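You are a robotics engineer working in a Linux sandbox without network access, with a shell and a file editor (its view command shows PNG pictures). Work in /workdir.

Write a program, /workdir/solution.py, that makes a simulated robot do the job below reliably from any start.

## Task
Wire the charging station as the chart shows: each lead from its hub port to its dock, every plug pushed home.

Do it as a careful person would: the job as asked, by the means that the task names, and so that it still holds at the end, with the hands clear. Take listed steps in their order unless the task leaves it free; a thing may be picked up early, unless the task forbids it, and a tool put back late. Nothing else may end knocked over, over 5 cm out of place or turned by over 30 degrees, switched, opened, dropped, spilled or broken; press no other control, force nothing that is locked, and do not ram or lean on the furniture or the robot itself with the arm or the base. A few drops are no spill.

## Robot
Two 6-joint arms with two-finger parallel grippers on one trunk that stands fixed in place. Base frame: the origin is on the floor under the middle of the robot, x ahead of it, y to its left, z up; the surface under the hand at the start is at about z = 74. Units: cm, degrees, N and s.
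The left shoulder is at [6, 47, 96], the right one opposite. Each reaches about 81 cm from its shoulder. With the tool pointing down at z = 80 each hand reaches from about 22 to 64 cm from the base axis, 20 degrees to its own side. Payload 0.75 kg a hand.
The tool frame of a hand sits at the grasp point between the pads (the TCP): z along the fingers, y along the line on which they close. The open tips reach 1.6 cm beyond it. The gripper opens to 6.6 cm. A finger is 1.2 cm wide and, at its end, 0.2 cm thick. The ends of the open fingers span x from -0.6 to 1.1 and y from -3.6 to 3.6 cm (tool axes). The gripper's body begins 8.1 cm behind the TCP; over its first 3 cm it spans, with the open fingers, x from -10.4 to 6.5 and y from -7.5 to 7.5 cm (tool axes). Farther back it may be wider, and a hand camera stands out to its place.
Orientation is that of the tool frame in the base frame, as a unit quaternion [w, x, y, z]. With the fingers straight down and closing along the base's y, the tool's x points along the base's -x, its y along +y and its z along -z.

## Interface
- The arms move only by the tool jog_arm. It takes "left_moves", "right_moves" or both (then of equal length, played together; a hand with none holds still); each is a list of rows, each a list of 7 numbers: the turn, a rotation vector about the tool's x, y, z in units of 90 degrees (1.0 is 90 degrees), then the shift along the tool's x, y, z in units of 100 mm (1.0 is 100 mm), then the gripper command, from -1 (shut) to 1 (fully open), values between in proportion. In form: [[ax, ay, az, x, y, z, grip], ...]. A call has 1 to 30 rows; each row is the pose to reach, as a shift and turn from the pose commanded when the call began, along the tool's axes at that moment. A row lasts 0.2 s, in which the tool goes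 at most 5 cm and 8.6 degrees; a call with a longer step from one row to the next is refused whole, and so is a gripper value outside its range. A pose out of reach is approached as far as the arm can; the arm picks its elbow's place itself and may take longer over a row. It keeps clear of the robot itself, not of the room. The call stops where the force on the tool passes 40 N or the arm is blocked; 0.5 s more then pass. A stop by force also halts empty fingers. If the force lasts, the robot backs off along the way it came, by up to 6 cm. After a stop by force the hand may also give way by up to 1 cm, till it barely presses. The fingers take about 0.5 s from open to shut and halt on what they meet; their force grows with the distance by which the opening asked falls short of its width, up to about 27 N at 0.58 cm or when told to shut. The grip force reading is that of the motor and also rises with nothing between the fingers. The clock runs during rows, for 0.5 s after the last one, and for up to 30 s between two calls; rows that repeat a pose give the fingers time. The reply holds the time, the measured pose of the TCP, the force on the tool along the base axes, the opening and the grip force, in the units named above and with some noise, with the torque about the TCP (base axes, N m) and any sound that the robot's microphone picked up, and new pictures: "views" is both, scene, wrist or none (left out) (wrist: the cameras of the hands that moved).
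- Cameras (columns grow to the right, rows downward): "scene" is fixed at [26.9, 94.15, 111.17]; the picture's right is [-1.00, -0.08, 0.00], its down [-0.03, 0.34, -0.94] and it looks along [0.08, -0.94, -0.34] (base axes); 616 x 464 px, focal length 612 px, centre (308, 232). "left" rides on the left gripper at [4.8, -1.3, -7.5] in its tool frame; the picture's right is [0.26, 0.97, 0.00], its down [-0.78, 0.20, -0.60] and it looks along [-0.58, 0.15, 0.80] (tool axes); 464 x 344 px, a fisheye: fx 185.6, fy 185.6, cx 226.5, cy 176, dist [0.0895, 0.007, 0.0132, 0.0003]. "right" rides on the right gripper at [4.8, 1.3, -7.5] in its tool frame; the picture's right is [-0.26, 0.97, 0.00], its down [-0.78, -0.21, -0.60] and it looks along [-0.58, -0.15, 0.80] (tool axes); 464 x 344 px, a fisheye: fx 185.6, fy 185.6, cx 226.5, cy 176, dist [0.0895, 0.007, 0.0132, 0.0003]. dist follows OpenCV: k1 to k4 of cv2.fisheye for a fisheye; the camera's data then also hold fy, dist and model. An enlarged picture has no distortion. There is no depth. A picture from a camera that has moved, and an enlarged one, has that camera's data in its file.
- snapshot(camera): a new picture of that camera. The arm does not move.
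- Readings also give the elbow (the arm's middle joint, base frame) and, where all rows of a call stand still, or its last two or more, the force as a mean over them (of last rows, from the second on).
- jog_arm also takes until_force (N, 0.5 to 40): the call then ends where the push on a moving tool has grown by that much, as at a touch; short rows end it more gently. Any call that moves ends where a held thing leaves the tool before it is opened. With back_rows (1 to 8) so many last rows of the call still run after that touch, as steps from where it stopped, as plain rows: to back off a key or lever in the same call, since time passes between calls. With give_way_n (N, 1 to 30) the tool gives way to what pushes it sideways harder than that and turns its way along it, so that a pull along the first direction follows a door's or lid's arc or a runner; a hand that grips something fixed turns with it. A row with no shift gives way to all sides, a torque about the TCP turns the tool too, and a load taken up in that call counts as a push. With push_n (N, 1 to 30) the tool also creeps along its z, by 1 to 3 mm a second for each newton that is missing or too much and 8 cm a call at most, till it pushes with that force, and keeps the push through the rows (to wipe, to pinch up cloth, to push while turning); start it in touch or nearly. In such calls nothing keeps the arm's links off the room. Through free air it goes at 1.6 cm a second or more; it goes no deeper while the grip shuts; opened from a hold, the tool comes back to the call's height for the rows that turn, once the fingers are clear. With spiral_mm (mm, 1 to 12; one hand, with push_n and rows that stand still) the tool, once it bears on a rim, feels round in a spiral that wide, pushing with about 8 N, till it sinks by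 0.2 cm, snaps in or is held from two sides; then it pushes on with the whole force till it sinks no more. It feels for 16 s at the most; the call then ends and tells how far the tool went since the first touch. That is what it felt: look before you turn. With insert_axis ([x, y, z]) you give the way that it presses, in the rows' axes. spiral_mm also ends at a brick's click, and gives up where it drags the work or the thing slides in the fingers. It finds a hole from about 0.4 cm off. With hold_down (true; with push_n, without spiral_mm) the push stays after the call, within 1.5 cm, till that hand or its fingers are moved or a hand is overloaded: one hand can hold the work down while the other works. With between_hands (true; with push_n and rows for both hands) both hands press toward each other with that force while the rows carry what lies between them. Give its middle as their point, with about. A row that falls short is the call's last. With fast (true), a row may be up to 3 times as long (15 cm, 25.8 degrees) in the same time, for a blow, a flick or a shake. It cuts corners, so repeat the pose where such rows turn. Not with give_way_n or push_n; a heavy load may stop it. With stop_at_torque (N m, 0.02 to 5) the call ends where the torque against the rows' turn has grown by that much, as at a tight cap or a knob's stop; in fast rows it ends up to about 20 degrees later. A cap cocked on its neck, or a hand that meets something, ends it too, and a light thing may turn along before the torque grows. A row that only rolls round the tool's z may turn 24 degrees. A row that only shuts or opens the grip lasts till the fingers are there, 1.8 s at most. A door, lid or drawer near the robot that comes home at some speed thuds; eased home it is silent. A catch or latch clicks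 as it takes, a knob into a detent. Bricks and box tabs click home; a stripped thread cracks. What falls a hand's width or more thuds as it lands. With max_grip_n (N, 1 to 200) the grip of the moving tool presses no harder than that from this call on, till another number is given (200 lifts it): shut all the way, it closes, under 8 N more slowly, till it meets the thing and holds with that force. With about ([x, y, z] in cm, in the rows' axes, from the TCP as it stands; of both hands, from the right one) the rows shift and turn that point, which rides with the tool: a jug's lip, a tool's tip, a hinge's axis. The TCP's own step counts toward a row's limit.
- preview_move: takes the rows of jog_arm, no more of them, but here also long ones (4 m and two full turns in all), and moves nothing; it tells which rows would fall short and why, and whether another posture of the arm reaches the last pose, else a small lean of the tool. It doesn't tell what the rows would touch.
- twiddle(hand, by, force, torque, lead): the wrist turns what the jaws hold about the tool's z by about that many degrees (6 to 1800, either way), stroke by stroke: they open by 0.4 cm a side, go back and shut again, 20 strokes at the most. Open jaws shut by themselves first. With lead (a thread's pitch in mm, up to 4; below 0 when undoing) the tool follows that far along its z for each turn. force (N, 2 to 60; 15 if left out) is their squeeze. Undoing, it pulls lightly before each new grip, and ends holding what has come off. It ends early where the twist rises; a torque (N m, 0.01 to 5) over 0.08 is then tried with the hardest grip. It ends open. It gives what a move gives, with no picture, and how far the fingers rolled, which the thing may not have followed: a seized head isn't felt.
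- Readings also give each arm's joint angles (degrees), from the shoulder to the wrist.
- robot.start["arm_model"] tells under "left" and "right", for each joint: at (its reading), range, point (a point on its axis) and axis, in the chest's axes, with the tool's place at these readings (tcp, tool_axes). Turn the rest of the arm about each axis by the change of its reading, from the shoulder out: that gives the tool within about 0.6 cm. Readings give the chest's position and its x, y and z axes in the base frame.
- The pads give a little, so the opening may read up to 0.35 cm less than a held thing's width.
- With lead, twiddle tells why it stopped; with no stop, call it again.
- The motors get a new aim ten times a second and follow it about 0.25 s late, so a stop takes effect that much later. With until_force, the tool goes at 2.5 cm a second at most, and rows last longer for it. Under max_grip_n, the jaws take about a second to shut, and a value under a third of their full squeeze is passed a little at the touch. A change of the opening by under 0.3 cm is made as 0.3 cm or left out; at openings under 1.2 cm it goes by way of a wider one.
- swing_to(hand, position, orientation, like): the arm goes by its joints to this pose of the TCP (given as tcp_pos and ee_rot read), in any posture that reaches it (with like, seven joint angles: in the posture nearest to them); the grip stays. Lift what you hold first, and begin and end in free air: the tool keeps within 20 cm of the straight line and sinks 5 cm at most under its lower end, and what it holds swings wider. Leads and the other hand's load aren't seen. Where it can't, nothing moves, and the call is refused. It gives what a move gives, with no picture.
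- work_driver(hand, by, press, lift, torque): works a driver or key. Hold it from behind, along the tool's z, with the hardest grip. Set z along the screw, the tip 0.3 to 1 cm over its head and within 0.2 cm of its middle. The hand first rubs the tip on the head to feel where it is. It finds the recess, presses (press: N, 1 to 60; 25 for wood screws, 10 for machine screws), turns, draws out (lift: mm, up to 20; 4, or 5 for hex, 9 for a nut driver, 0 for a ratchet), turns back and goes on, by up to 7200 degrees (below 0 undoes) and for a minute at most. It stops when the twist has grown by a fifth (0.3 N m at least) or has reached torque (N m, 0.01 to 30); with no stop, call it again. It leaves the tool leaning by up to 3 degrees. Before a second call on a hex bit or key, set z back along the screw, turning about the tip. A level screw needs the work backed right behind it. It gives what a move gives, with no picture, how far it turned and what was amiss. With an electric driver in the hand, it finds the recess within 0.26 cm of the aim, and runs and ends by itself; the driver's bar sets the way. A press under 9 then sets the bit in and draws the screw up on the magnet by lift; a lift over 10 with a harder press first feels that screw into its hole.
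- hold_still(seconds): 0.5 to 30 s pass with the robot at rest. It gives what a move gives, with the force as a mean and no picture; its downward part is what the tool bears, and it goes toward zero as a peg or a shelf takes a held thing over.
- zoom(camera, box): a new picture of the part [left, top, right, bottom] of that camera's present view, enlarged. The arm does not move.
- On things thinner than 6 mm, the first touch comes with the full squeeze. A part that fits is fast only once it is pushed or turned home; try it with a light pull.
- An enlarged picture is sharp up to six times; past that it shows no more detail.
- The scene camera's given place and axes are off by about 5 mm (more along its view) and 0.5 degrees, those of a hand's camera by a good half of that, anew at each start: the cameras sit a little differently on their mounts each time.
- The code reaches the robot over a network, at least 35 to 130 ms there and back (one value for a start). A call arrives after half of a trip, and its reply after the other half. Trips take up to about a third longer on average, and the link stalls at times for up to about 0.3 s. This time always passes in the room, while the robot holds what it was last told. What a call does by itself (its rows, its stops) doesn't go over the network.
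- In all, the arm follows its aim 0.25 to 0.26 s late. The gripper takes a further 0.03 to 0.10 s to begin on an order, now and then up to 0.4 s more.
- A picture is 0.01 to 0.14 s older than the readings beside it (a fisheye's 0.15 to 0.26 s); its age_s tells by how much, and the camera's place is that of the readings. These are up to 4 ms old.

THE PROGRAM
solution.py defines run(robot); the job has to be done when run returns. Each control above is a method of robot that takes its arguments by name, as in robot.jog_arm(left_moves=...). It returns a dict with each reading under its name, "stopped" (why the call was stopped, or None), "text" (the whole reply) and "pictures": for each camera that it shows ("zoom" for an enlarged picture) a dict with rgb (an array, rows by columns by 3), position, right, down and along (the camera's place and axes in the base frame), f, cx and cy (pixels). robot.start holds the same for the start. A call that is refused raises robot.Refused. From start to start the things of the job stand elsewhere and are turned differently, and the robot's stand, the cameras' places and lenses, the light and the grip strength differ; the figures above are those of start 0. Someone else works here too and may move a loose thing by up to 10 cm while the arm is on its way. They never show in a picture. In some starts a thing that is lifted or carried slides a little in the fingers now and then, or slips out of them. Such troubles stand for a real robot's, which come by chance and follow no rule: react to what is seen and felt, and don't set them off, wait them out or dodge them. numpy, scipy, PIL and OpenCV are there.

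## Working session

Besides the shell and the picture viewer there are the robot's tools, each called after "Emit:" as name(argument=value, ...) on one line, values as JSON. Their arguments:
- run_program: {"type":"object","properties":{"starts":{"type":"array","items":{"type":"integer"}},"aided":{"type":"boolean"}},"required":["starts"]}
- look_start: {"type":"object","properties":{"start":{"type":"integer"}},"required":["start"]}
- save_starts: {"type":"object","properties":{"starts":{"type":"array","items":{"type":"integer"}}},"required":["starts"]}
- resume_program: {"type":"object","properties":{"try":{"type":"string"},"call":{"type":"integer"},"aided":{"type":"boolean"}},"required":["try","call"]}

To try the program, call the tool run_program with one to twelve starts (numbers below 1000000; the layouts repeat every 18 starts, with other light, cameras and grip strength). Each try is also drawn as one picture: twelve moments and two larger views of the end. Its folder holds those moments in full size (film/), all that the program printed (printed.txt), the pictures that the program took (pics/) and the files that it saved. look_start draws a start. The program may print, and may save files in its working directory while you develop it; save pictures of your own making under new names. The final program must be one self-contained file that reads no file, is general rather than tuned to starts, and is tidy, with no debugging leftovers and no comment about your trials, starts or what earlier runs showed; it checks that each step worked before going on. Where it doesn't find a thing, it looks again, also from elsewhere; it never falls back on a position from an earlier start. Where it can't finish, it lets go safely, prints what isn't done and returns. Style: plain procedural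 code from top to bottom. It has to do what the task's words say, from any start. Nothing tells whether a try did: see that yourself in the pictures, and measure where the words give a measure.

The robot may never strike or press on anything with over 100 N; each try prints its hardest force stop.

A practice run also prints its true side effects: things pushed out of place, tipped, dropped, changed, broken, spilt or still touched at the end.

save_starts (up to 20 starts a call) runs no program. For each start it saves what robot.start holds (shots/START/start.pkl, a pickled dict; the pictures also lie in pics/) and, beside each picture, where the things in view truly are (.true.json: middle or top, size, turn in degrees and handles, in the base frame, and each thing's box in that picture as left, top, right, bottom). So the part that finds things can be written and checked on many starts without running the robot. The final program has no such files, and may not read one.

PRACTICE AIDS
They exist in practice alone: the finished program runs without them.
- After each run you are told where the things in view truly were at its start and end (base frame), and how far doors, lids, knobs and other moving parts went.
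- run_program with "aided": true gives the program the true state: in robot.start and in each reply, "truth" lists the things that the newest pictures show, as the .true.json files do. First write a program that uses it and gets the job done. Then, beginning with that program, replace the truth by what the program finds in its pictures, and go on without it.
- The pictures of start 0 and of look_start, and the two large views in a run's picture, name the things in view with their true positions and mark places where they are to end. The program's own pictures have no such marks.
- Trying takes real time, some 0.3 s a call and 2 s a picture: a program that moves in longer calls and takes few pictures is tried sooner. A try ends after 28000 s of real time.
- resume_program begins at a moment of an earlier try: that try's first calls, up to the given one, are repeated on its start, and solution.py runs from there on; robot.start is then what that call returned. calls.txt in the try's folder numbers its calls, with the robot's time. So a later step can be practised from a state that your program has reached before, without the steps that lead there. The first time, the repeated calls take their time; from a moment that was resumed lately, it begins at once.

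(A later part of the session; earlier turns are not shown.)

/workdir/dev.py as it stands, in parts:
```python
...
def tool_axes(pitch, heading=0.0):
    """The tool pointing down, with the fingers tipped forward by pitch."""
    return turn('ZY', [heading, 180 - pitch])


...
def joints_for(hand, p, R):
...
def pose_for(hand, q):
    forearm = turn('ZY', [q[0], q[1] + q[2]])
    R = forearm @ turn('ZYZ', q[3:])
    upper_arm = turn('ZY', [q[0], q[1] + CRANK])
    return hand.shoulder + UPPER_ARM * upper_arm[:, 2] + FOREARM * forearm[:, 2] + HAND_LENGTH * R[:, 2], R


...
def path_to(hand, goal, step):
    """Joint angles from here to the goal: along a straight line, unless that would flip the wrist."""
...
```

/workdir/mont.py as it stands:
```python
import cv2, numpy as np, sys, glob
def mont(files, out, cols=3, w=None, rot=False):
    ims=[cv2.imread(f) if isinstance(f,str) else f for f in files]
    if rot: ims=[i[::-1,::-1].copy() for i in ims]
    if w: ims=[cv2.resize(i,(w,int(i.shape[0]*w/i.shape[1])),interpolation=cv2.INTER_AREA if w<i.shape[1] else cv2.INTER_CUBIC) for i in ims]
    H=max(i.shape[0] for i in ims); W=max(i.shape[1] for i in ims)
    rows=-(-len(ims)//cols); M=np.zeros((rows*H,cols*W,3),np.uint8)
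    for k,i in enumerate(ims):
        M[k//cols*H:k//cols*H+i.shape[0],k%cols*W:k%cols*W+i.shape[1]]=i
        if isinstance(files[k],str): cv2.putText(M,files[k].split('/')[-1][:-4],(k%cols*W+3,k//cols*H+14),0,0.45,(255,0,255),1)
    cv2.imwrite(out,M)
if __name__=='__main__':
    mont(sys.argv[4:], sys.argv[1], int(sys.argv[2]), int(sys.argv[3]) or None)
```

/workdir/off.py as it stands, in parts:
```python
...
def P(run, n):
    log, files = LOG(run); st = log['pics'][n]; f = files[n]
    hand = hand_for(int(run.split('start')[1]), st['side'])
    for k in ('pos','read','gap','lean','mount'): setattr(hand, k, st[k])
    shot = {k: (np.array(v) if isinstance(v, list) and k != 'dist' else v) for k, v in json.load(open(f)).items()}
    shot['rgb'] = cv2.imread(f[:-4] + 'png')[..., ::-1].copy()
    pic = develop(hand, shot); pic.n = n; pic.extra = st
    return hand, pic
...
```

View /workdir/v/a.png

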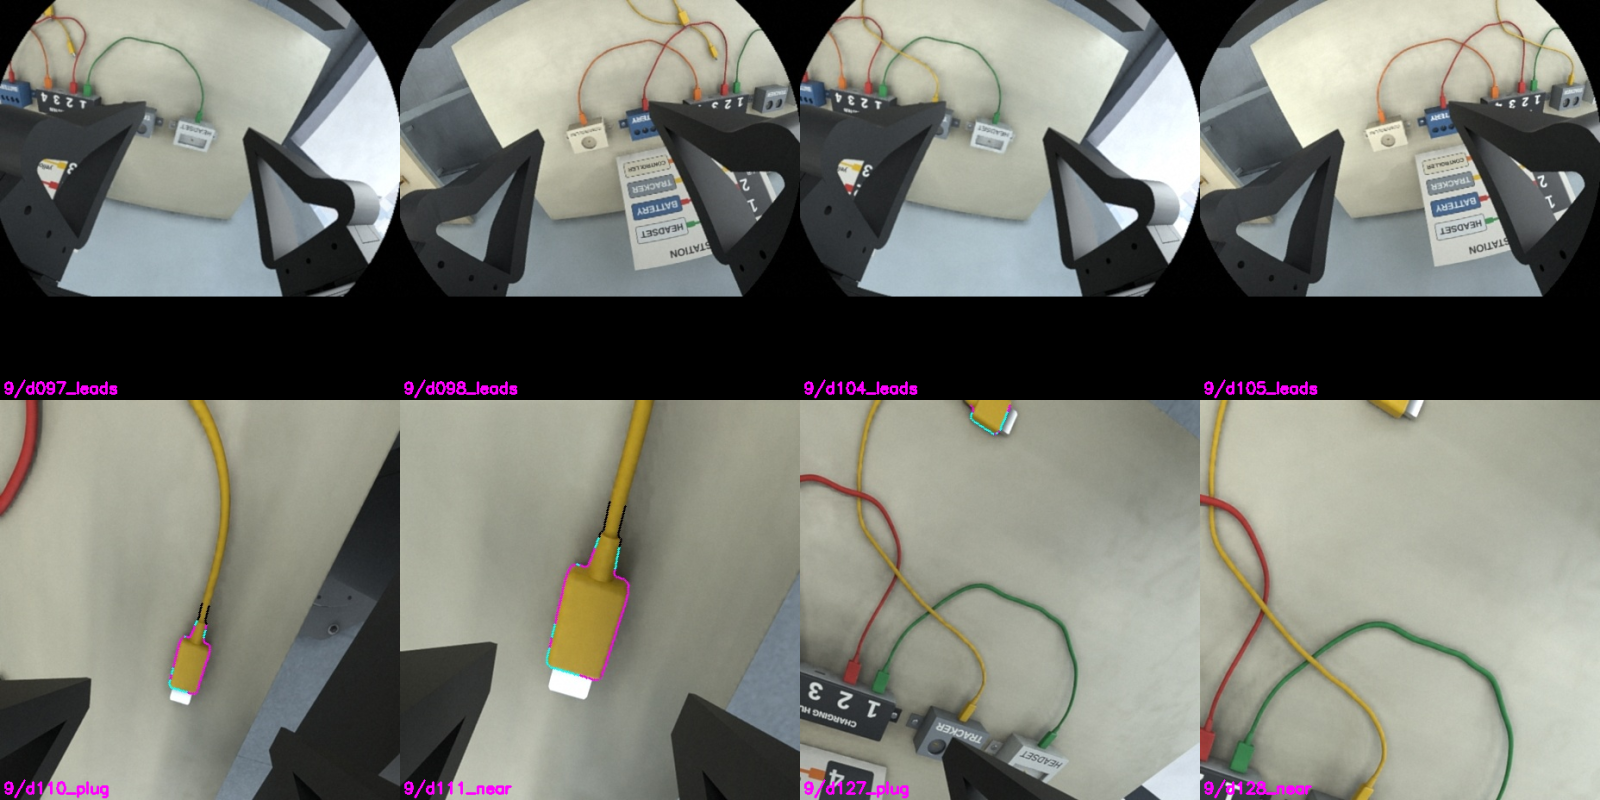

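```bash
cd /workdir && python3 - <<'E'
from off import *
for n in (106,107,108,109,110,111,124,125,126,127,128,163,164):
    hand,pic=P('023_start9',n); print(n,hand.side,hand.pos,Rotation.from_matrix(hand.read@tool_axes(0).T).as_euler('ZYX',degrees=True).round(), joints_for(hand,hand.pos,hand.read).round())
E
cat runs/023_start4/notes.txt; tail -15 runs/023_start4/calls.txt
```

```text
106 left [39.58  4.54 93.52] [ 4.  1. -1.] [-51.  41.  52.  -1.  87. -55.]
107 left [41.69 46.78 94.04] [ 5. -9. -3.] [  1.  -2. 116.  -3.  56.  -2.]
108 right [ 41.84 -37.24  94.2 ] [  3. -10.  -1.] [ 17.   1. 113.  -4.  57.  16.]
109 left [31.79 24.7  94.2 ] [ 4. 10. -1.] [-36.   5. 107.  -8.  75. -38.]
110 left [23.22 11.09 83.63] [94. -5. -3.] [ -67.   22.  105.    5.   57. -163.]
111 left [23.28 11.62 80.78] [94. -4. -3.] [ -66.   25.  107.    5.   52. -163.]
124 right [ 41.76 -37.13  94.3 ] [  2. -10.  -1.] [ 18.   1. 113.  -5.  57.  17.]
125 left [ 42.3    6.92 104.25] [ 4. -0. -1.] [-48.  51.  11.  -1. 117. -52.]
126 right [ 31.7  -15.15  94.1 ] [ 3. 10. -1.] [48. 18. 90.  6. 80. 44.]
127 left [ 42.33   6.83 104.16] [ 4. -1. -1.] [-48.  51.  11.  -0. 116. -52.]
128 left [ 42.13   6.79 104.45] [ 4. -1. -2.] [-48.  50.  13.  -0. 116. -52.]
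163 left [ 40.8    5.29 104.85] [ 0. -2. -2.] [-50.  49.  13.  -0. 114. -50.]
164 left [ 40.64   5.16 104.85] [-1. -2. -2.] [-50.  50.  12.   0. 115. -50.]
mount left [-0.17 -0.15  0.26] 1.0
mount right [-0.01  0.04 -0.05] 1.0
study left wide [50.    6.97 75.75] [3.4 1.4 0.1] 0.96 9.6
study right wide [48.98  6.02 76.3 ] [ 5.4  1.9 -1.9] 1.0 13.5
   >> 23.7 ['stopped in row 4 (right hand): the force on the tool passed its limit at 44 N (the readings are from after the stop); the commanded pose is ']
mount left [-0.18 -0.13  0.25] 1.0
mount right [-0.01  0.04 -0.06] 1.0
study left wide [50.1   7.01 75.84] [3.5 1.2 0. ] 0.95 9.2
study right wide [50.41  7.33 77.75] [ 5.   4.9 -4.4] 0.69 1.1
   >> 50.9 ['stopped in row 4 (right hand): the arm was blocked; the commanded pose is now the measured one']
mount left [-0.17 -0.15  0.22] 1.0
mount right [-0.02  0.04 -0.04] 1.0
study left wide [50.09  7.   75.87] [3.5 1.2 0. ] 0.97 9.5
study right wide [48.98  5.89 76.16] [ 5.2  2.  -2. ] 1.0 14.6
   >> 77.8 ['stopped in row 4 (right hand): the arm was blocked; the commanded pose is now the measured one']
31 56.9 s jog_arm
32 57.0 s zoom
33 59.0 s jog_arm
34 59.1 s zoom
35 61.1 s jog_arm
36 63.9 s jog_arm
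37 63.9 s zoom
38 67.0 s jog_arm
39 67.0 s zoom
40 71.8 s jog_arm
41 74.7 s jog_arm
42 74.8 s zoom
43 77.8 s jog_arm
44 78.8 s jog_arm
45 81.6 s jog_arm
```

```bash
cd /workdir && grep -v '^      \|^spots\|pic \|   fits\|   held\|   port' runs/023_start0/notes.txt | cut -c1-200 | head -190
```

```text
mount left [ 0.14 -0.35 -0.18] 0.96
mount right [ 0.18 -0.15  0.11] 1.0
study left wide [48.99  5.24 75.92] [-2.7  1.6  4. ] 0.98 14.0
study right wide [50.34  4.58 76.86] [ 0.2 -2.8 -3.9] 0.99 14.4
study left barrel [49.14 24.61 76.19] [-3.1  0.7  4.6] 0.89 13.7
study left slim [49.52 39.45 76.45] [-0.8 -0.7 -0.1] 0.84 10.2
study right barrel [ 50.29 -15.12  76.35] [-1.7 -1.1 -3.1] 0.99 4.7
study right slim [ 49.53 -29.66  76.24] [0.2 1.6 0.1] 0.82 14.7
leans left [[-0.3, -1.5, 4.8], [-1.3, -0.7, 5.4], [-2.2, 0.0, 5.4]]
leans right [[-2.6, 2.8, -2.9], [-3.0, 1.0, -1.8], [-2.8, -0.6, -1.7]]
chart [('red', 1, -15), ('orange', 3, -30), ('yellow', 2, 25), ('green', 0, 40)] [0.92 0.91 0.91 0.87]
row heading 0.5
JOB the orange lead in its dock 0 t=62.9 real=80 cpu=17
aside yellow wide right 15 [ 43.4 -26.5  74.6] -35 -> [ 43.8 -37.2  74.5]
   grip (1.7, 0.8, 0.8) -0.03
   down [ 0.03 -0.06  0.07] [-2.  -1.2  0.2]
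   put [ 43.8 -37.2  74.5] [-0.08  0.05 -0.14] [-5.3 -1.3  6.2]
JOB the orange lead in its dock 1 t=89.5 real=120 cpu=21
route right 25 slim [42.9 -4.2 74.8] -20 -> None
   grip (1.7, 0.8, 0.8) -0.03
   down [-0.16 -0.23 -0.02] [-3.5 -4.5  2.9]
   >> 123.2 ['heard: snap']
   RESULT orange slim right snap 0.67
JOB the orange lead in hub port 4 0 t=129.7 real=196 cpu=26
aside green wide left 15 [39.   1.3 74.4] -45 -> [43.8 35.3 74.5]
   grip (1.7, 0.8, 0.8) -0.03
   down [-0.03  0.09  0.08] [-1.8  2.3  7.5]
   put [43.8 35.3 74.5] [-0.02 -0.12  0.01] [-1.2 -0.1  1.5]
JOB the orange lead in hub port 4 1 t=157.6 real=249 cpu=29
route right 25 wide [43.6  0.6 73.8] 44 -> None
   grip (1.7, 0.8, 0.8) -0.03
   down [0.12 0.01 0.18] [-2.9 -4.3  5.6]
   RESULT orange wide right miss -0.05
   >> 198.9 ['heard: snap']
   RESULT orange wide right snap 0.72
JOB the green lead in its dock 0 t=206.3 real=340 cpu=33
aside red wide left 5 [39.1 30.9 74.4] -3 -> [43.8 55.3 74.5]
   grip (1.1, 0.25, 0.8) 0.01
   down [0.02 0.03 0.02] [-2.7  1.1  2.9]
   put [43.8 55.3 74.5] [-0.18 -0.07  0.05] [-3.3 -1.1  5. ]
JOB the green lead in its dock 1 t=232.3 real=398 cpu=36
route left 15 slim [44.4 25.3 74.4] -19 -> None
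   grip (1.7, 0.8, 0.8) -0.03
   down [0.03 0.   0.05] [ 0.3 -0.3  1.7]
   >> 259.4 ['heard: snap']
   RESULT green slim left snap 0.64
JOB the green lead in hub port 1 0 t=266.0 real=460 cpu=39
route left 10 wide [42.  36.8 74.5] -31 -> None
   grip (1.7, 0.8, 0.8) -0.03
   down [0.18 0.06 0.16] [-0.6 -1.1  7.6]
   put [42.  37.1 74.5] [0.25 0.08 0.83] [0.6 0.1 0.6]
JOB the green lead in hub port 1 1 t=291.7 real=530 cpu=43
route left 10 wide [41.9 32.1 74.5] -45 -> None
   grip (1.7, 0.8, 0.8) -0.03
   down [ 0.04 -0.04  0.02] [-1.7  0.1  0.9]
   >> 323.3 ['heard: snap']
   RESULT green wide left snap 0.84
JOB the red lead in its dock 0 t=330.6 real=612 cpu=46
route left 5 barrel [40.5 47.5 74.3] 38 -> [37.78461063  5.29610971 74.5       ]
   grip (1.7, 0.8, 0.8) -0.03
   down [ 0.03 -0.03  0.01] [-0.3 -0.9  1. ]
   >> 350.3 ['heard: pop']
   put [37.8  5.3 74.5] [-0.05 -0.03  0.26] [-3.5  3.6  8.8]
JOB the red lead in its dock 1 t=360.5 real=679 cpu=51
route right 30 barrel [38.8  5.1 76. ] 3 -> None
   grip (2.3, 0.8, 0.45) 0.02
   down [-0.02 -0.16 -0.18] [-2. -5.  1.]
   RESULT red barrel right stuck 0.81
JOB the red lead in its dock 2 t=403.1 real=770 cpu=54
   inspect red barrel [0.19 0.14 0.12] 0.84 [-0.39  0.01  0.05] out 0.44
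   grip (3.5, 0.8, 0.8) 0.02
   down [-0.01 -0.07 -0.02] [-1.2 -1.6  0.7]
   >> 420.6 ['heard: snap']
JOB the red lead in hub port 2 0 t=427.1 real=805 cpu=57
route right 25 wide [ 32.5 -16.1  75.2] 179 -> [37.78461063 -4.70389029 74.5       ]
SETBACK the plug is no longer where it was seen
JOB the red lead in hub port 2 1 t=446.8 real=829 cpu=61
route right 25 wide [ 32.6 -16.1  75.3] 180 -> [37.78461063 -4.70389029 74.5       ]
SETBACK the plug is no longer where it was seen
JOB the red lead in hub port 2 2 t=466.3 real=855 cpu=65
route right 25 wide [ 32.5 -16.1  75.1] 179 -> [37.78461063  5.29610971 74.5       ]
   grip (1.4, 0.8, 0.8) -0.02
   down [0.   0.06 0.13] [-1.6 -1.9  1.8]
   put [37.8  5.3 74.5] [0.53 0.51 1.62] [-1.  -3.2 11.1]
JOB the red lead in hub port 2 3 t=500.6 real=948 cpu=69
route left 30 wide [35.8  7.2 74.6] 37 -> None
SETBACK the plug is no longer where it was seen
JOB the red lead in hub port 2 4 t=526.1 real=975 cpu=74
route left 30 wide [36.   7.4 74.2] 34 -> None
SETBACK the plug is no longer where it was seen
JOB the red lead in hub port 2 5 t=551.4 real=1005 cpu=78
route left 30 wide [35.8  7.2 74.6] 37 -> None
SETBACK the plug is no longer where it was seen
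JOB the red lead in hub port 2 6 t=576.2 real=1030 cpu=83
route left 30 wide [33.6  5.6 74.6] -143 -> None
SETBACK the plug is no longer where it was seen
JOB the red lead in hub port 2 7 t=602.5 real=1060 cpu=87
route left 30 wide [36.4  7.7 74.6] 38 -> None
   grip (1.1, 0.8, 0.25) 0.28
   down [ 0.02 -0.13  0.28] [-1.2  1.4  3.9]
   put [35.9  6.9 74.5] [ 0.26 -0.12  3.09] [0.3 1.5 1.7]
JOB the red lead in hub port 2 8 t=642.5 real=1136 cpu=92
route left 15 wide [35.6  5.5 74.5] 158 -> None
   grip (1.1, 0.25, 0.8) 0.12
   down [-0.14  0.27  1.01] [-1.7  2.3  0.3]
SETBACK the plug is not in the fingers
JOB the red lead in hub port 2 9 t=674.7 real=1167 cpu=95
route left 5 wide [36.3  7.  74.5] 144 -> None
   grip (1.1, 0.25, 0.8) 0.08
   down [-0.21  0.22  1.35] [-1.1  1.5  0.8]
SETBACK the plug is not in the fingers
JOB the yellow lead in its dock 0 t=711.6 real=1199 cpu=97
route right 25 barrel [ 35.4 -38.4  74.9] -20 -> [37.78461063 -2.20389029 74.5       ]
   grip (1.7, 0.8, 0.8) -0.03
   down [-0.01  0.08  0.05] [-2.4 -1.4  3.1]
   put [37.8 -2.2 74.5] [0.28 0.04 0.58] [-3.1 -5.5 12.2]
JOB the yellow lead in its dock 1 t=738.6 real=1248 cpu=100
route left 25 barrel [36.2  0.8 74.6] 35 -> None
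   grip (1.1, 0.25, 0.8) 0.14
   down [ 0.15 -0.2   1.46] [-0.2  0.2  0.1]
SETBACK the plug is not in the fingers
JOB the yellow lead in its dock 2 t=761.7 real=1267 cpu=102
route left 25 barrel [36.2  0.8 74.6] 35 -> None
   grip (1.1, 0.25, 0.8) 0.13
   down [ 0.11 -0.04  1.26] [-1.3  3.1 -0.1]
SETBACK the plug is not in the fingers
JOB the yellow lead in its dock 3 t=785.0 real=1287 cpu=104
route left 25 barrel [36.2  0.8 74.6] 35 -> None
   grip (1.1, 0.25, 0.8) 0.14
   down [ 0.3  -0.13  1.43] [ 0.7 -0.8  1.2]
SETBACK the plug is not in the fingers
JOB the yellow lead in its dock 4 t=808.5 real=1306 cpu=107
route left 25 barrel [36.2  0.9 74.5] 35 -> None
   grip (1.1, 0.25, 0.8) 0.15
   down [0.14 0.19 1.19] [-1.5  4.   1. ]
SETBACK the plug is not in the fingers
JOB the yellow lead in its dock 5 t=832.4 real=1325 cpu=110
route left 25 barrel [36.2  0.8 74.5] 35 -> None
   grip (1.1, 0.25, 0.8) 0.14
   down [-0.11  0.13  1.05] [-0.1  1.1  1.1]
SETBACK the plug is not in the fingers
JOB the yellow lead in its dock 6 t=855.4 real=1346 cpu=112
route left 25 barrel [35.2  1.8 74.7] 42 -> None
   grip (1.1, 0.8, 0.8) 0.11
   down [0.14 0.08 1.27] [-1.2  3.3  0.5]
SETBACK the plug is not in the fingers
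JOB the yellow lead in its dock 7 t=879.0 real=1365 cpu=115
route left 25 barrel [35.2  1.8 74.7] 42 -> None
   grip (1.1, 0.8, 0.8) 0.11
   down [ 0.03 -0.05  1.19] [-1.9  2.5  1.1]
SETBACK the plug is not in the fingers
JOB the yellow lead in its dock 8 t=902.8 real=1384 cpu=118
route left 25 barrel [35.3  1.8 74.7] 42 -> None
   grip (1.1, 0.8, 0.8) 0.1
   down [-0.03  0.34  1.03] [-1.3  2.   1.1]
SETBACK the plug is not in the fingers
JOB the yellow lead in its dock 9 t=926.0 real=1404 cpu=120
route left 25 barrel [35.2  1.8 74.7] 42 -> None
   grip (1.1, 0.8, 0.8) 0.12
   down [-0.07  0.24  1.14] [0.2 0.1 1.1]
SETBACK the plug is not in the fingers
JOB the yellow lead in hub port 3 0 t=949.4 real=1424 cpu=124
route right 45 wide [ 44.5 -34.1  75.6] -44 -> [43.78461063  5.29610971 74.5       ]
   grip (1.7, 0.8, 0.8) -0.03
   down [-0.18 -0.02  0.04] [-4.4 -2.3  6.6]
   put [43.8  5.3 74.5] [0.25 0.29 0.53] [-2.8 -5.3  4.8]
JOB the yellow lead in hub port 3 1 t=978.7 real=1475 cpu=128
route left 30 wide [42.4  8.1 73.7] 34 -> None
   grip (1.1, 0.25, 0.8) 0.02
   down [0.32 0.02 1.63] [-1.5  2.8  1.1]
SETBACK the plug is not in the fingers
JOB the yellow lead in hub port 3 2 t=1002.9 real=1496 cpu=132
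route left 30 wide [42.4  8.2 73.8] 34 -> None
   grip (1.1, 0.25, 0.8) 0.01
   down [0.18 0.16 1.38] [-1.   1.9  1.4]
SETBACK the plug is not in the fingers
JOB the yellow lead in hub port 3 3 t=1027.6 real=1520 cpu=135
route left 30 wide [42.4  8.1 73.8] 34 -> None
   grip (1.1, 0.25, 0.8) 0.01
   down [0.25 0.01 1.52] [-1.5  2.9  1.4]
SETBACK the plug is not in the fingers
JOB the yellow lead in hub port 3 4 t=1051.8 real=1541 cpu=139
route left 30 wide [42.4  8.2 73.8] 34 -> None
   grip (1.1, 0.25, 0.8) 0.01
   down [ 0.11 -0.02  1.57] [-0.5  1.4  1.3]
SETBACK the plug is not in the fingers
JOB the yellow lead in hub port 3 5 t=1076.0 real=1569 cpu=143
route left 30 wide [42.5  8.2 73.8] 34 -> None
   grip (1.1, 0.25, 0.8) 0.01
   down [0.18 0.24 1.32] [0.4 0.2 0.5]
```

View /workdir/runs/023_start4/film.png

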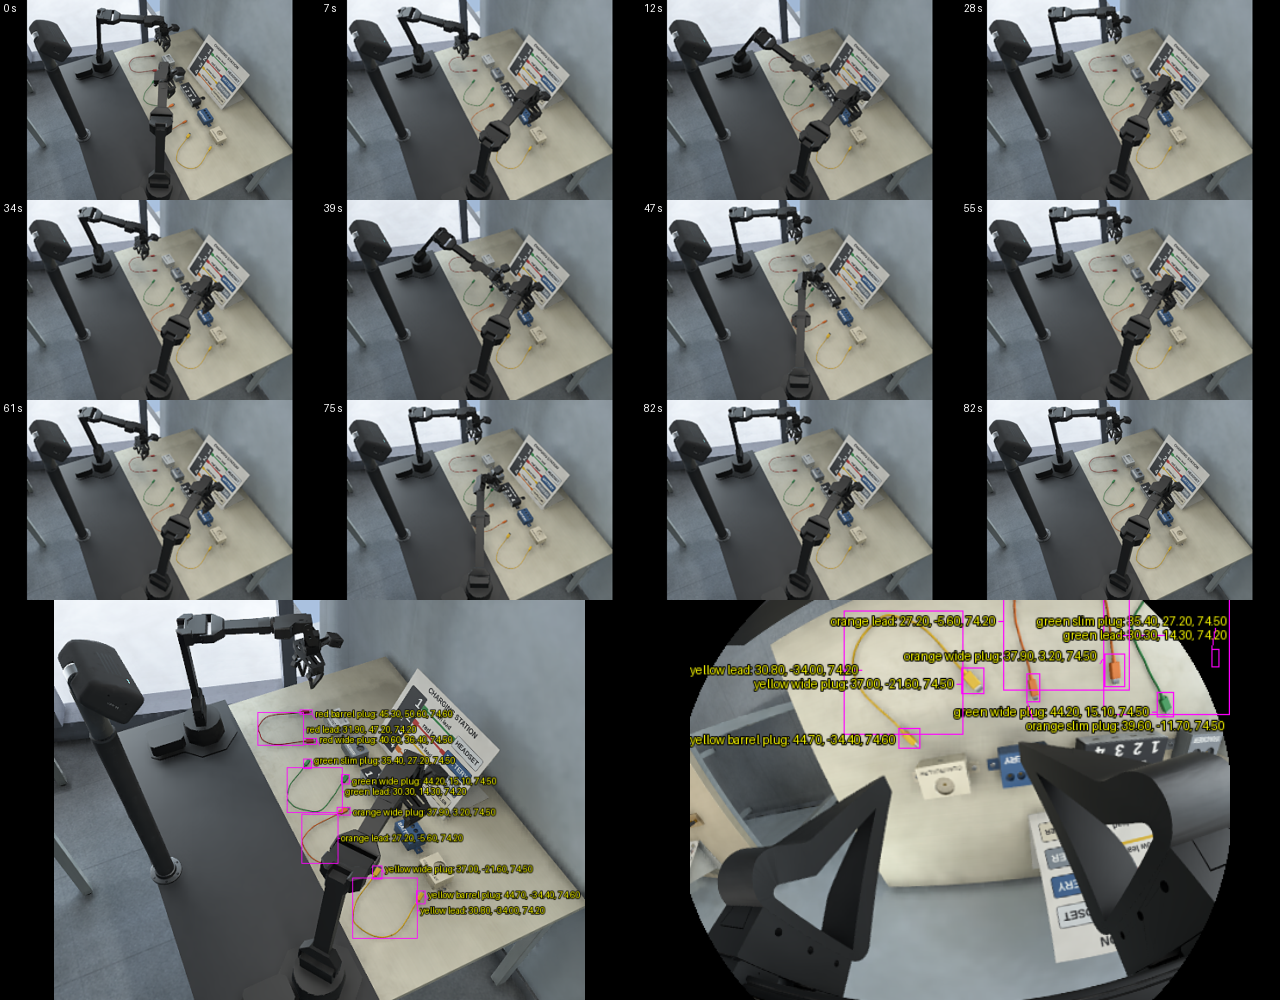

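```bash
cd /workdir && cat > solution.py <<'E'
import numpy as np
from scipy.spatial.transform import Rotation
def run(robot):
    print(robot.start.get('text'))
    r = robot.hold_still(seconds=0.5); print(r['text'])
    def R(r):
        w,x,y,z = r['left_ee_rot']; return Rotation.from_quat([x,y,z,w]).as_matrix()
    def row(d): return [0,0,0,*(R(r).T@np.array(d)/10), 0.2]
    for d in ([0,0,-3],[0,0,-5.5],[-2,0,-3],[-4,0,0],[-6,0,0],[-10,0,0]):
        print('PREVIEW', d, robot.preview_move(left_moves=[row(d)])['text'])
    for d in ([0,0,-1.5],[0,0,-1],[0,0,-1],[0,0,-1],[0,0,-1],[0,0,4],[0,0,0]):
        r = robot.jog_arm(left_moves=[row(d)]*2, views='none')
        print(d, r['left_tcp_pos'], r['left_joint angles'], r['text'].split('chest axes')[-1], r['text'][:60])
E
sed -n 1,16p runs/023_start4/calls.txt
```

```text
1 2.0 s jog_arm
2 2.0 s zoom
3 4.7 s jog_arm
4 4.7 s zoom
5 6.6 s jog_arm
6 9.3 s jog_arm
7 9.4 s zoom
8 12.5 s jog_arm
9 12.5 s zoom
10 17.4 s jog_arm
11 20.7 s jog_arm
12 20.8 s zoom
13 23.7 s jog_arm
14 24.9 s jog_arm
15 27.8 s jog_arm
16 29.6 s jog_arm
```

Emit:
resume_program(try="023_start9", call=471)

```text
start 9: the program ran to its end; ended at 580 s after 14 calls; force stops 0; side effects: none; picture: runs/024_start9/film.png
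truly, at the start (base frame, cm): green lead middle [25.7, 20.9, 74.2]; green wide plug middle [33.2, 9.1, 74.5], turned -115.0 degrees; green slim plug middle [39.4, 22.7, 74.5], turned -115.0 degrees; red lead middle [31.8, 38.6, 74.2]; red wide plug middle [40.7, 27.9, 74.5], turned -108.0 degrees; red barrel plug middle [45.2, 42.2, 74.6], turned -108.0 degrees; yellow lead middle [31.7, -31.5, 74.2]; yellow wide plug middle [37.2, -18.8, 74.5], turned -56.0 degrees; yellow barrel plug middle [45.6, -31.2, 74.6], turned -56.0 degrees; orange lead middle [30.1, -11.9, 74.2]; orange wide plug middle [37.4, 0.0, 74.5], turned -64.0 degrees; orange slim plug middle [43.8, -13.6, 74.5], turned -64.0 degrees; wiring chart middle [72.1, -3.1, 87.3], turned -90.0 degrees
truly, at the end (base frame, cm): green lead middle [38.1, 25.1, 74.9]; green wide plug middle [48.0, 11.1, 76.3], turned -91.0 degrees; green slim plug middle [47.9, 39.4, 76.4], turned -88.0 degrees; red lead middle [37.6, -1.0, 75.6]; red wide plug middle [48.0, 7.0, 76.4], turned 89.0 degrees; red barrel plug middle [48.0, -14.4, 76.4], turned 88.0 degrees; yellow lead middle [34.6, 11.1, 75.0]; yellow wide plug middle [24.1, 12.0, 74.5], turned 0.0 degrees; yellow barrel plug middle [47.9, 24.5, 76.5], turned -91.0 degrees; orange lead middle [38.2, -15.2, 75.1]; orange wide plug middle [48.0, -1.0, 76.4], turned -90.0 degrees; orange slim plug middle [47.9, -29.5, 76.4], turned -92.0 degrees; wiring chart middle [72.1, -3.1, 87.3], turned -90.0 degrees
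.0, 0.0, 0.0], [0.0, 1.0, 0.0], [0.0, 0.0, 1.0]]
PREVIEW [0, 0, -3] every row is in reach
PREVIEW [0, 0, -5.5] left hand would fall short: row 1 (row 1: the arm would meet the robot's body; short by 1.5 cm and 0.0 degrees; no clear posture reaches the last pose from here; it does with the tool turned by [-1.0, 15.0, 1.0] degrees about the base axes)
PREVIEW [-2, 0, -3] left hand would fall short: row 1 (row 1: the arm would meet the robot's body; short by 2.1 cm and 0.0 degrees; no clear posture reaches the last pose from here; it does with the tool turned by [-23.0, 20.0, 0.0] degrees about the base axes)
PREVIEW [-4, 0, 0] left hand would fall short: row 1 (row 1: the arm would meet the robot's body; short by 2.6 cm and 0.0 degrees; no clear posture reaches the last pose from here)
PREVIEW [-6, 0, 0] left hand would fall short: row 1 (row 1: the arm would meet the robot's body; short by 4.6 cm and 0.0 degrees; no clear posture reaches the last pose from here)
PREVIEW [-10, 0, 0] left hand would fall short: row 1 (row 1: the arm would meet the robot's body; short by 8.6 cm and 0.0 degrees; no clear posture reaches the last pose from here)
[0, 0, -1.5] [23.26, 11.53, 79.25] [66.1, 27.1, 0.0, 107.0, -5.2, 49.2, 163.2] : [[1.0, 0.0, 0.0], [0.0, 1.0, 0.0], [0.0, 0.0, 1.0]] t: 574.0
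left_tcp_pos: [23.26, 11.53, 79.25]
left_ee_rot: [-
[0, 0, -1] [23.25, 11.54, 78.27] [66.1, 28.4, 0.0, 107.2, -5.3, 47.7, 163.4] : [[1.0, 0.0, 0.0], [0.0, 1.0, 0.0], [0.0, 0.0, 1.0]] t: 574.9
left_tcp_pos: [23.25, 11.54, 78.27]
left_ee_rot: [-
[0, 0, -1] [23.25, 11.54, 77.28] [66.1, 29.7, 0.0, 107.3, -5.4, 46.3, 163.7] : [[1.0, 0.0, 0.0], [0.0, 1.0, 0.0], [0.0, 0.0, 1.0]] t: 575.9
left_tcp_pos: [23.25, 11.54, 77.28]
left_ee_rot: [-
[0, 0, -1] [23.25, 11.59, 76.73] [66.1, 30.4, 0.0, 107.3, -5.5, 45.6, 163.7] : [[1.0, 0.0, 0.0], [0.0, 1.0, 0.0], [0.0, 0.0, 1.0]] t: 576.7
left_tcp_pos: [23.25, 11.59, 76.73]
left_ee_rot: [-
[0, 0, -1] [23.24, 11.6, 76.72] [66.0, 30.4, 0.0, 107.4, -5.5, 45.6, 163.7] : [[1.0, 0.0, 0.0], [0.0, 1.0, 0.0], [0.0, 0.0, 1.0]] t: 577.5
left_tcp_pos: [23.24, 11.6, 76.72]
left_ee_rot: [-0
[0, 0, 4] [23.02, 12.19, 79.6] [66.0, 26.4, 0.0, 107.4, -5.3, 51.0, 163.1] : [[1.0, 0.0, 0.0], [0.0, 1.0, 0.0], [0.0, 0.0, 1.0]] t: 578.5
left_tcp_pos: [23.02, 12.19, 79.6]
left_ee_rot: [-0
[0, 0, 0] [23.03, 12.18, 79.62] [66.0, 26.4, 0.0, 107.3, -5.3, 51.0, 163.1] : [[1.0, 0.0, 0.0], [0.0, 1.0, 0.0], [0.0, 0.0, 1.0]] t: 579.5
left_tcp_pos: [23.03, 12.18, 79.62]
left_ee_rot: [-
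```

```bash
cd /workdir && python3 - <<'E'
from off import *
for n in range(111,137):
    hand,pic=P('023_start9',n); print(n,hand.side,hand.pos,Rotation.from_matrix(hand.read@tool_axes(0).T).as_euler('ZYX',degrees=True).round(), joints_for(hand,hand.pos,hand.read).round())
hand,pic=P('023_start4',4); print(hand.pos, joints_for(hand,hand.pos,hand.read))
hand.lean=np.eye(3); q=path_to(hand,(np.array([39.8,-22.3,105]),tool_axes(-5)),3.5); print(q.round()); print(np.array([pose_for(hand,a)[0] for a in q]).round(1))
print(hand.robot.start['arm_model']['right'])
E
cat > solution.py <<'E'
import numpy as np
from scipy.spatial.transform import Rotation
def run(robot):
    r = robot.hold_still(seconds=0.5)
    def R(r):
        w,x,y,z = r['left_ee_rot']; return Rotation.from_quat([x,y,z,w]).as_matrix()
    def row(d): return [0,0,0,*(R(r).T@np.array(d)/10), 0.2]
    def say(d): print(d, r['t'], r['left_tcp_pos'], r['left_ee_rot'], r['left_joint angles'], r['stopped'], repr(r['text'].split('chest axes')[-1][55:]))
    for d in np.arange(3.8,5.3,.15):
        print('PREVIEW', round(d,2), robot.preview_move(left_moves=[row([0,0,-d])])['text'][:110])
    r = robot.jog_arm(left_moves=[row([-4,0,0])]*2, views='none'); say('in 4')
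    r = robot.jog_arm(left_moves=[row([4,0,2])]*2, views='none'); say('out')
    r = robot.jog_arm(left_moves=[row([3,0,3])]*2, views='none'); say('out')
    for p in ([30,15,90],[30,15,90],[30,15,90.5],[40,34,105],[40,34,105]):
        r = robot.swing_to(hand='left', position=p, orientation=[0,0,1,0], like=r['left_joint angles']); say(p)
        r = robot.jog_arm(left_moves=[row([0,0,0])]*2, views='none'); say('still')
E
```

```text
111 left [23.28 11.62 80.78] [94. -4. -3.] [ -66.   25.  107.    5.   52. -163.]
112 left [ 39.7   33.9  106.12] [ 4.  8. -0.] [-19.   5.  84.  -4.  99. -24.]
113 right [ 39.44 -23.49 104.8 ] [ 2.  5. -2.] [34. 13. 75.  1. 97. 33.]
114 left [39.91  4.37 95.31] [4. 2. 0.] [-51.  43.  44.  -1.  94. -55.]
115 left [41.19 46.52 98.17] [  4. -11.  -2.] [  0.  -6. 113.  -2.  62.  -3.]
116 right [ 41.66 -37.2   94.22] [  3. -10.  -2.] [ 18.   1. 113.  -5.  57.  18.]
117 left [31.64 24.77 96.57] [ 4. 11. -0.] [-36.   4. 104.  -8.  80. -39.]
118 left [23.16 11.93 84.75] [94. -7. -1.] [ -66.   21.  103.    4.   61. -162.]
119 left [22.71 13.16 81.44] [94. -8. -1.] [ -66.   24.  107.    4.   56. -162.]
120 left [ 39.82  33.65 110.48] [ 4.  6. -1.] [-20.   5.  76.  -3. 105. -25.]
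121 right [ 39.6  -23.66 104.55] [ 2.  6. -1.] [34. 13. 75.  2. 97. 32.]
122 left [41.14  4.43 99.23] [ 4.  1. -1.] [-50.  46.  30.  -1. 103. -55.]
123 left [ 42.29   6.99 104.41] [ 4. -1. -2.] [-48.  49.  15.  -1. 114. -52.]
124 right [ 41.76 -37.13  94.3 ] [  2. -10.  -1.] [ 18.   1. 113.  -5.  57.  17.]
125 left [ 42.3    6.92 104.25] [ 4. -0. -1.] [-48.  51.  11.  -1. 117. -52.]
126 right [ 31.7  -15.15  94.1 ] [ 3. 10. -1.] [48. 18. 90.  6. 80. 44.]
127 left [ 42.33   6.83 104.16] [ 4. -1. -1.] [-48.  51.  11.  -0. 116. -52.]
128 left [ 42.13   6.79 104.45] [ 4. -1. -2.] [-48.  50.  13.  -0. 116. -52.]
129 left [ 42.07   6.75 104.44] [ 4. -1. -2.] [-48.  49.  15.  -0. 114. -52.]
130 right [ 39.66 -23.64 104.91] [ 2.  5. -1.] [34. 13. 75.  2. 97. 32.]
131 left [ 42.1    6.51 104.21] [ 3. -1. -2.] [-48.  51.  11.  -0. 116. -52.]
132 left [ 42.12   6.52 103.9 ] [ 3. -1. -1.] [-48.  50.  13.  -0. 115. -52.]
133 right [ 41.9  -37.13  94.19] [  2. -10.  -1.] [ 17.   1. 113.  -4.  57.  17.]
134 left [ 42.05   6.47 103.91] [ 3. -1. -1.] [-48.  50.  13.  -0. 115. -51.]
135 right [ 31.74 -15.03  94.34] [ 2. 10. -1.] [48. 18. 89.  7. 81. 44.]
136 left [ 42.05   6.43 103.93] [ 3. -1. -1.] [-48.  50.  14.  -0. 114. -52.]
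[46.77  6.59 86.6 ] [ 63.64385111  66.52862913  26.77211826 -42.88163392  69.36111773  72.31881897]
[[ 64.  67.  27. -43.  69.  72.]
 [ 62.  55.  44. -39.  65.  73.]
 [ 60.  47.  54. -34.  64.  70.]
 [ 58.  40.  61. -28.  65.  66.]
 [ 55.  34.  66. -22.  67.  61.]
 [ 52.  29.  69. -17.  70.  56.]
 [ 49.  25.  72. -12.  74.  51.]
 [ 46.  22.  73.  -7.  78.  47.]
 [ 42.  19.  74.  -3.  84.  42.]
 [ 39.  16.  74.  -0.  90.  39.]
 [ 35.  14.  73.   3.  97.  35.]]
[[ 46.8   6.6  86.6]
 [ 46.1   3.7  88.4]
 [ 45.4   0.8  90.3]
 [ 44.7  -2.1  92.1]
 [ 44.   -5.   94. ]
 [ 43.3  -7.9  95.8]
 [ 42.6 -10.7  97.6]
 [ 41.9 -13.6  99.5]
 [ 41.2 -16.5 101.3]
 [ 40.5 -19.4 103.2]
 [ 39.8 -22.3 105. ]]
{'at': [61.55, 22.62, 0.0, 61.28, 0.16, 97.05, 61.25], 'range': [[-175.0, 175.0], [-104.0, 70.0], [0.0, 0.0], [2.0, 178.0], [-175.0, 175.0], [-105.0, 126.0], [-175.0, 175.0]], 'point': [[6.0, -47.0, -4.8], [6.0, -47.0, 0.0], [6.0, -47.0, 0.0], [14.12, -32.02, 25.4], [23.59, -14.54, 27.52], [28.33, -5.79, 28.58], [28.22, -5.93, 18.11]], 'axis': [[0.0, 0.0, 1.0], [-0.8792, 0.4764, 0.0], [0.0, 0.0, 0.0], [-0.8792, 0.4764, 0.0], [0.4737, 0.8743, 0.1061], [-0.8794, 0.4762, 0.0027], [-0.0103, -0.0134, -0.9999]], 'slides': [False, False, False, False, False, False, False], 'tcp': [28.13, -6.06, 8.61], 'tool_axes': [[-0.9999, -0.0047, 0.0096], [-0.0049, 0.9999, -0.0133], [-0.0095, -0.0134, -0.9999]]}
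```

Emit:
resume_program(try="023_start9", call=471)

```text
start 9: the program ran to its end; ended at 587 s after 24 calls; force stops 0; side effects: none; picture: runs/025_start9/film.png
truly, at the start (base frame, cm): green lead middle [25.7, 20.9, 74.2]; green wide plug middle [33.2, 9.1, 74.5], turned -115.0 degrees; green slim plug middle [39.4, 22.7, 74.5], turned -115.0 degrees; red lead middle [31.8, 38.6, 74.2]; red wide plug middle [40.7, 27.9, 74.5], turned -108.0 degrees; red barrel plug middle [45.2, 42.2, 74.6], turned -108.0 degrees; yellow lead middle [31.7, -31.5, 74.2]; yellow wide plug middle [37.2, -18.8, 74.5], turned -56.0 degrees; yellow barrel plug middle [45.6, -31.2, 74.6], turned -56.0 degrees; orange lead middle [30.1, -11.9, 74.2]; orange wide plug middle [37.4, 0.0, 74.5], turned -64.0 degrees; orange slim plug middle [43.8, -13.6, 74.5], turned -64.0 degrees; wiring chart middle [72.1, -3.1, 87.3], turned -90.0 degrees
truly, at the end (base frame, cm): green lead middle [38.1, 25.1, 74.9]; green wide plug middle [48.0, 11.1, 76.3], turned -91.0 degrees; red lead middle [37.6, -1.0, 75.6]; red wide plug middle [48.0, 7.0, 76.4], turned 89.0 degrees; red barrel plug middle [48.0, -14.4, 76.4], turned 88.0 degrees; yellow lead middle [34.6, 11.1, 75.0]; yellow wide plug middle [24.1, 12.0, 74.5], turned 0.0 degrees; yellow barrel plug middle [47.9, 24.5, 76.5], turned -91.0 degrees; orange lead middle [38.2, -15.2, 75.1]; orange wide plug middle [48.0, -1.0, 76.4], turned -90.0 degrees; orange slim plug middle [47.9, -29.5, 76.4], turned -92.0 degrees; wiring chart middle [72.1, -3.1, 87.3], turned -90.0 degrees
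PREVIEW 3.8 every row is in reach
PREVIEW 3.95 every row is in reach
PREVIEW 4.1 every row is in reach
PREVIEW 4.25 every row is in reach
PREVIEW 4.4 left hand would fall short: row 1 (row 1: the arm would meet the robot's body; short by 0.4 cm and 0.0 degrees
PREVIEW 4.55 left hand would fall short: row 1 (row 1: the arm would meet the robot's body; short by 0.6 cm and 0.0 degrees
PREVIEW 4.7 left hand would fall short: row 1 (row 1: the arm would meet the robot's body; short by 0.7 cm and 0.0 degrees
PREVIEW 4.85 left hand would fall short: row 1 (row 1: the arm would meet the robot's body; short by 0.9 cm and 0.0 degrees
PREVIEW 5.0 left hand would fall short: row 1 (row 1: the arm would meet the robot's body; short by 0.9 cm and 0.0 degrees
PREVIEW 5.15 left hand would fall short: row 1 (row 1: the arm would meet the robot's body; short by 1.1 cm and 0.0 degrees
in 4 574.1 [21.95, 11.76, 80.25] [-0.046, 0.728, -0.684, -0.018] [67.7, 25.1, 0.0, 108.0, -5.2, 51.0, 164.7] None ''
out 575.1 [25.61, 12.33, 81.74] [-0.047, 0.73, -0.681, -0.023] [62.6, 25.1, 0.0, 104.3, -5.1, 54.9, 159.7] None ''
out 576.0 [28.61, 12.4, 84.37] [-0.048, 0.729, -0.682, -0.028] [59.0, 24.6, 0.0, 99.0, -5.0, 61.1, 155.4] None ''
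[30, 15, 90] 578.1 [29.88, 15.07, 88.87] [-0.007, -0.002, 1.0, 0.01] [53.2, 16.0, 0.0, 102.6, 0.0, 62.8, 53.5] None ''
still 579.1 [29.86, 15.09, 88.87] [-0.007, -0.002, 1.0, 0.01] [53.2, 16.0, 0.0, 102.7, 0.0, 62.8, 53.5] None ''
[30, 15, 90] 580.0 [29.85, 15.1, 88.87] [-0.007, -0.002, 1.0, 0.01] [53.2, 16.0, 0.0, 102.7, 0.0, 62.8, 53.5] None ''
still 581.0 [29.84, 15.11, 88.88] [-0.007, -0.002, 1.0, 0.01] [53.2, 15.9, 0.0, 102.7, 0.0, 62.8, 53.5] None ''
[30, 15, 90.5] 581.8 [29.72, 15.27, 89.14] [-0.009, -0.002, 1.0, 0.012] [53.2, 15.5, 0.0, 102.7, 0.0, 63.4, 53.4] None ''
still 582.8 [29.72, 15.28, 89.17] [-0.009, -0.002, 1.0, 0.012] [53.2, 15.5, 0.0, 102.7, 0.0, 63.5, 53.4] None ''
[40, 34, 105] 584.2 [39.92, 33.98, 103.63] [-0.017, 0.0, 1.0, 0.006] [20.9, 2.3, 0.0, 91.8, 0.1, 88.0, 20.9] None ''
still 585.2 [39.92, 33.98, 103.67] [-0.017, 0.0, 1.0, 0.006] [20.9, 2.3, 0.0, 91.8, 0.1, 88.1, 20.9] None ''
[40, 34, 105] 586.0 [39.92, 34.01, 103.7] [-0.017, 0.0, 1.0, 0.006] [20.9, 2.3, 0.0, 91.7, 0.1, 88.1, 20.9] None ''
still 587.0 [39.93, 34.0, 103.73] [-0.017, 0.0, 1.0, 0.006] [20.9, 2.2, 0.0, 91.7, 0.1, 88.1, 20.9] None ''
```

```bash
cd /workdir && cat runs/025_start9/printed.txt
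```

```text
PREVIEW 3.8 every row is in reach
PREVIEW 3.95 every row is in reach
PREVIEW 4.1 every row is in reach
PREVIEW 4.25 every row is in reach
PREVIEW 4.4 left hand would fall short: row 1 (row 1: the arm would meet the robot's body; short by 0.4 cm and 0.0 degrees
PREVIEW 4.55 left hand would fall short: row 1 (row 1: the arm would meet the robot's body; short by 0.6 cm and 0.0 degrees
PREVIEW 4.7 left hand would fall short: row 1 (row 1: the arm would meet the robot's body; short by 0.7 cm and 0.0 degrees
PREVIEW 4.85 left hand would fall short: row 1 (row 1: the arm would meet the robot's body; short by 0.9 cm and 0.0 degrees
PREVIEW 5.0 left hand would fall short: row 1 (row 1: the arm would meet the robot's body; short by 0.9 cm and 0.0 degrees
PREVIEW 5.15 left hand would fall short: row 1 (row 1: the arm would meet the robot's body; short by 1.1 cm and 0.0 degrees
in 4 574.1 [21.95, 11.76, 80.25] [-0.046, 0.728, -0.684, -0.018] [67.7, 25.1, 0.0, 108.0, -5.2, 51.0, 164.7] None ''
out 575.1 [25.61, 12.33, 81.74] [-0.047, 0.73, -0.681, -0.023] [62.6, 25.1, 0.0, 104.3, -5.1, 54.9, 159.7] None ''
out 576.0 [28.61, 12.4, 84.37] [-0.048, 0.729, -0.682, -0.028] [59.0, 24.6, 0.0, 99.0, -5.0, 61.1, 155.4] None ''
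[30, 15, 90] 578.1 [29.88, 15.07, 88.87] [-0.007, -0.002, 1.0, 0.01] [53.2, 16.0, 0.0, 102.6, 0.0, 62.8, 53.5] None ''
still 579.1 [29.86, 15.09, 88.87] [-0.007, -0.002, 1.0, 0.01] [53.2, 16.0, 0.0, 102.7, 0.0, 62.8, 53.5] None ''
[30, 15, 90] 580.0 [29.85, 15.1, 88.87] [-0.007, -0.002, 1.0, 0.01] [53.2, 16.0, 0.0, 102.7, 0.0, 62.8, 53.5] None ''
still 581.0 [29.84, 15.11, 88.88] [-0.007, -0.002, 1.0, 0.01] [53.2, 15.9, 0.0, 102.7, 0.0, 62.8, 53.5] None ''
[30, 15, 90.5] 581.8 [29.72, 15.27, 89.14] [-0.009, -0.002, 1.0, 0.012] [53.2, 15.5, 0.0, 102.7, 0.0, 63.4, 53.4] None ''
still 582.8 [29.72, 15.28, 89.17] [-0.009, -0.002, 1.0, 0.012] [53.2, 15.5, 0.0, 102.7, 0.0, 63.5, 53.4] None ''
[40, 34, 105] 584.2 [39.92, 33.98, 103.63] [-0.017, 0.0, 1.0, 0.006] [20.9, 2.3, 0.0, 91.8, 0.1, 88.0, 20.9] None ''
still 585.2 [39.92, 33.98, 103.67] [-0.017, 0.0, 1.0, 0.006] [20.9, 2.3, 0.0, 91.8, 0.1, 88.1, 20.9] None ''
[40, 34, 105] 586.0 [39.92, 34.01, 103.7] [-0.017, 0.0, 1.0, 0.006] [20.9, 2.3, 0.0, 91.7, 0.1, 88.1, 20.9] None ''
still 587.0 [39.93, 34.0, 103.73] [-0.017, 0.0, 1.0, 0.006] [20.9, 2.2, 0.0, 91.7, 0.1, 88.1, 20.9] None ''
```

```bash
cd /workdir && grep -n 'JOB\|pic .* \(plug\|near\)' runs/023_start0/notes.txt | sed -n 1,42p | cut -c1-90 | tr '\n' ';'; ls runs/023_start0/d0[3-8]*leads* | tr '\n' ' '
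```

```text
17:JOB the orange lead in its dock 0 t=62.9 real=80 cpu=17;19:   [pic 17 plug];22:   [pic 18 near];31:JOB the orange lead in its dock 1 t=89.5 real=120 cpu=21;33:   [pic 22 plug];36:   [pic 23 near];66:JOB the orange lead in hub port 4 0 t=129.7 real=196 cpu=26;68:   [pic 29 plug];71:   [pic 30 near];80:JOB the orange lead in hub port 4 1 t=157.6 real=249 cpu=29;82:   [pic 34 plug];85:   [pic 35 near];123:JOB the green lead in its dock 0 t=206.3 real=340 cpu=33;125:   [pic 42 plug];128:   [pic 43 near];136:JOB the green lead in its dock 1 t=232.3 real=398 cpu=36;138:   [pic 47 plug];141:   [pic 48 near];166:JOB the green lead in hub port 1 0 t=266.0 real=460 cpu=39;168:   [pic 54 plug];171:   [pic 55 near];178:JOB the green lead in hub port 1 1 t=291.7 real=530 cpu=43;180:   [pic 58 plug];183:   [pic 59 near];210:JOB the red lead in its dock 0 t=330.6 real=612 cpu=46;212:   [pic 65 plug];215:   [pic 66 near];223:JOB the red lead in its dock 1 t=360.5 real=679 cpu=51;225:   [pic 70 plug];228:   [pic 71 near];259:JOB the red lead in its dock 2 t=403.1 real=770 cpu=54;265:   [pic 78 near];277:JOB the red lead in hub port 2 0 t=427.1 real=805 cpu=57;280:   [pic 81 plug];284:   [pic 82 near];288:JOB the red lead in hub port 2 1 t=446.8 real=829 cpu=61;291:   [pic 85 plug];294:   [pic 86 near];298:JOB the red lead in hub port 2 2 t=466.3 real=855 cpu=65;301:   [pic 89 plug];304:   [pic 90 near];311:JOB the red lead in hub port 2 3 t=500.6 real=948 cpu=69;runs/023_start0/d032_leads.jpg runs/023_start0/d033_leads.jpg runs/023_start0/d040_leads.jpg runs/023_start0/d041_leads.jpg runs/023_start0/d045_leads.jpg runs/023_start0/d046_leads.jpg runs/023_start0/d052_leads.jpg runs/023_start0/d053_leads.jpg runs/023_start0/d056_leads.jpg runs/023_start0/d057_leads.jpg runs/023_start0/d063_leads.jpg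 runs/023_start0/d064_leads.jpg runs/023_start0/d068_leads.jpg runs/023_start0/d069_leads.jpg runs/023_start0/d075_leads.jpg runs/023_start0/d076_leads.jpg runs/023_start0/d079_leads.jpg runs/023_start0/d080_leads.jpg runs/023_start0/d083_leads.jpg runs/023_start0/d084_leads.jpg runs/023_start0/d087_leads.jpg runs/023_start0/d088_leads.jpg 
```

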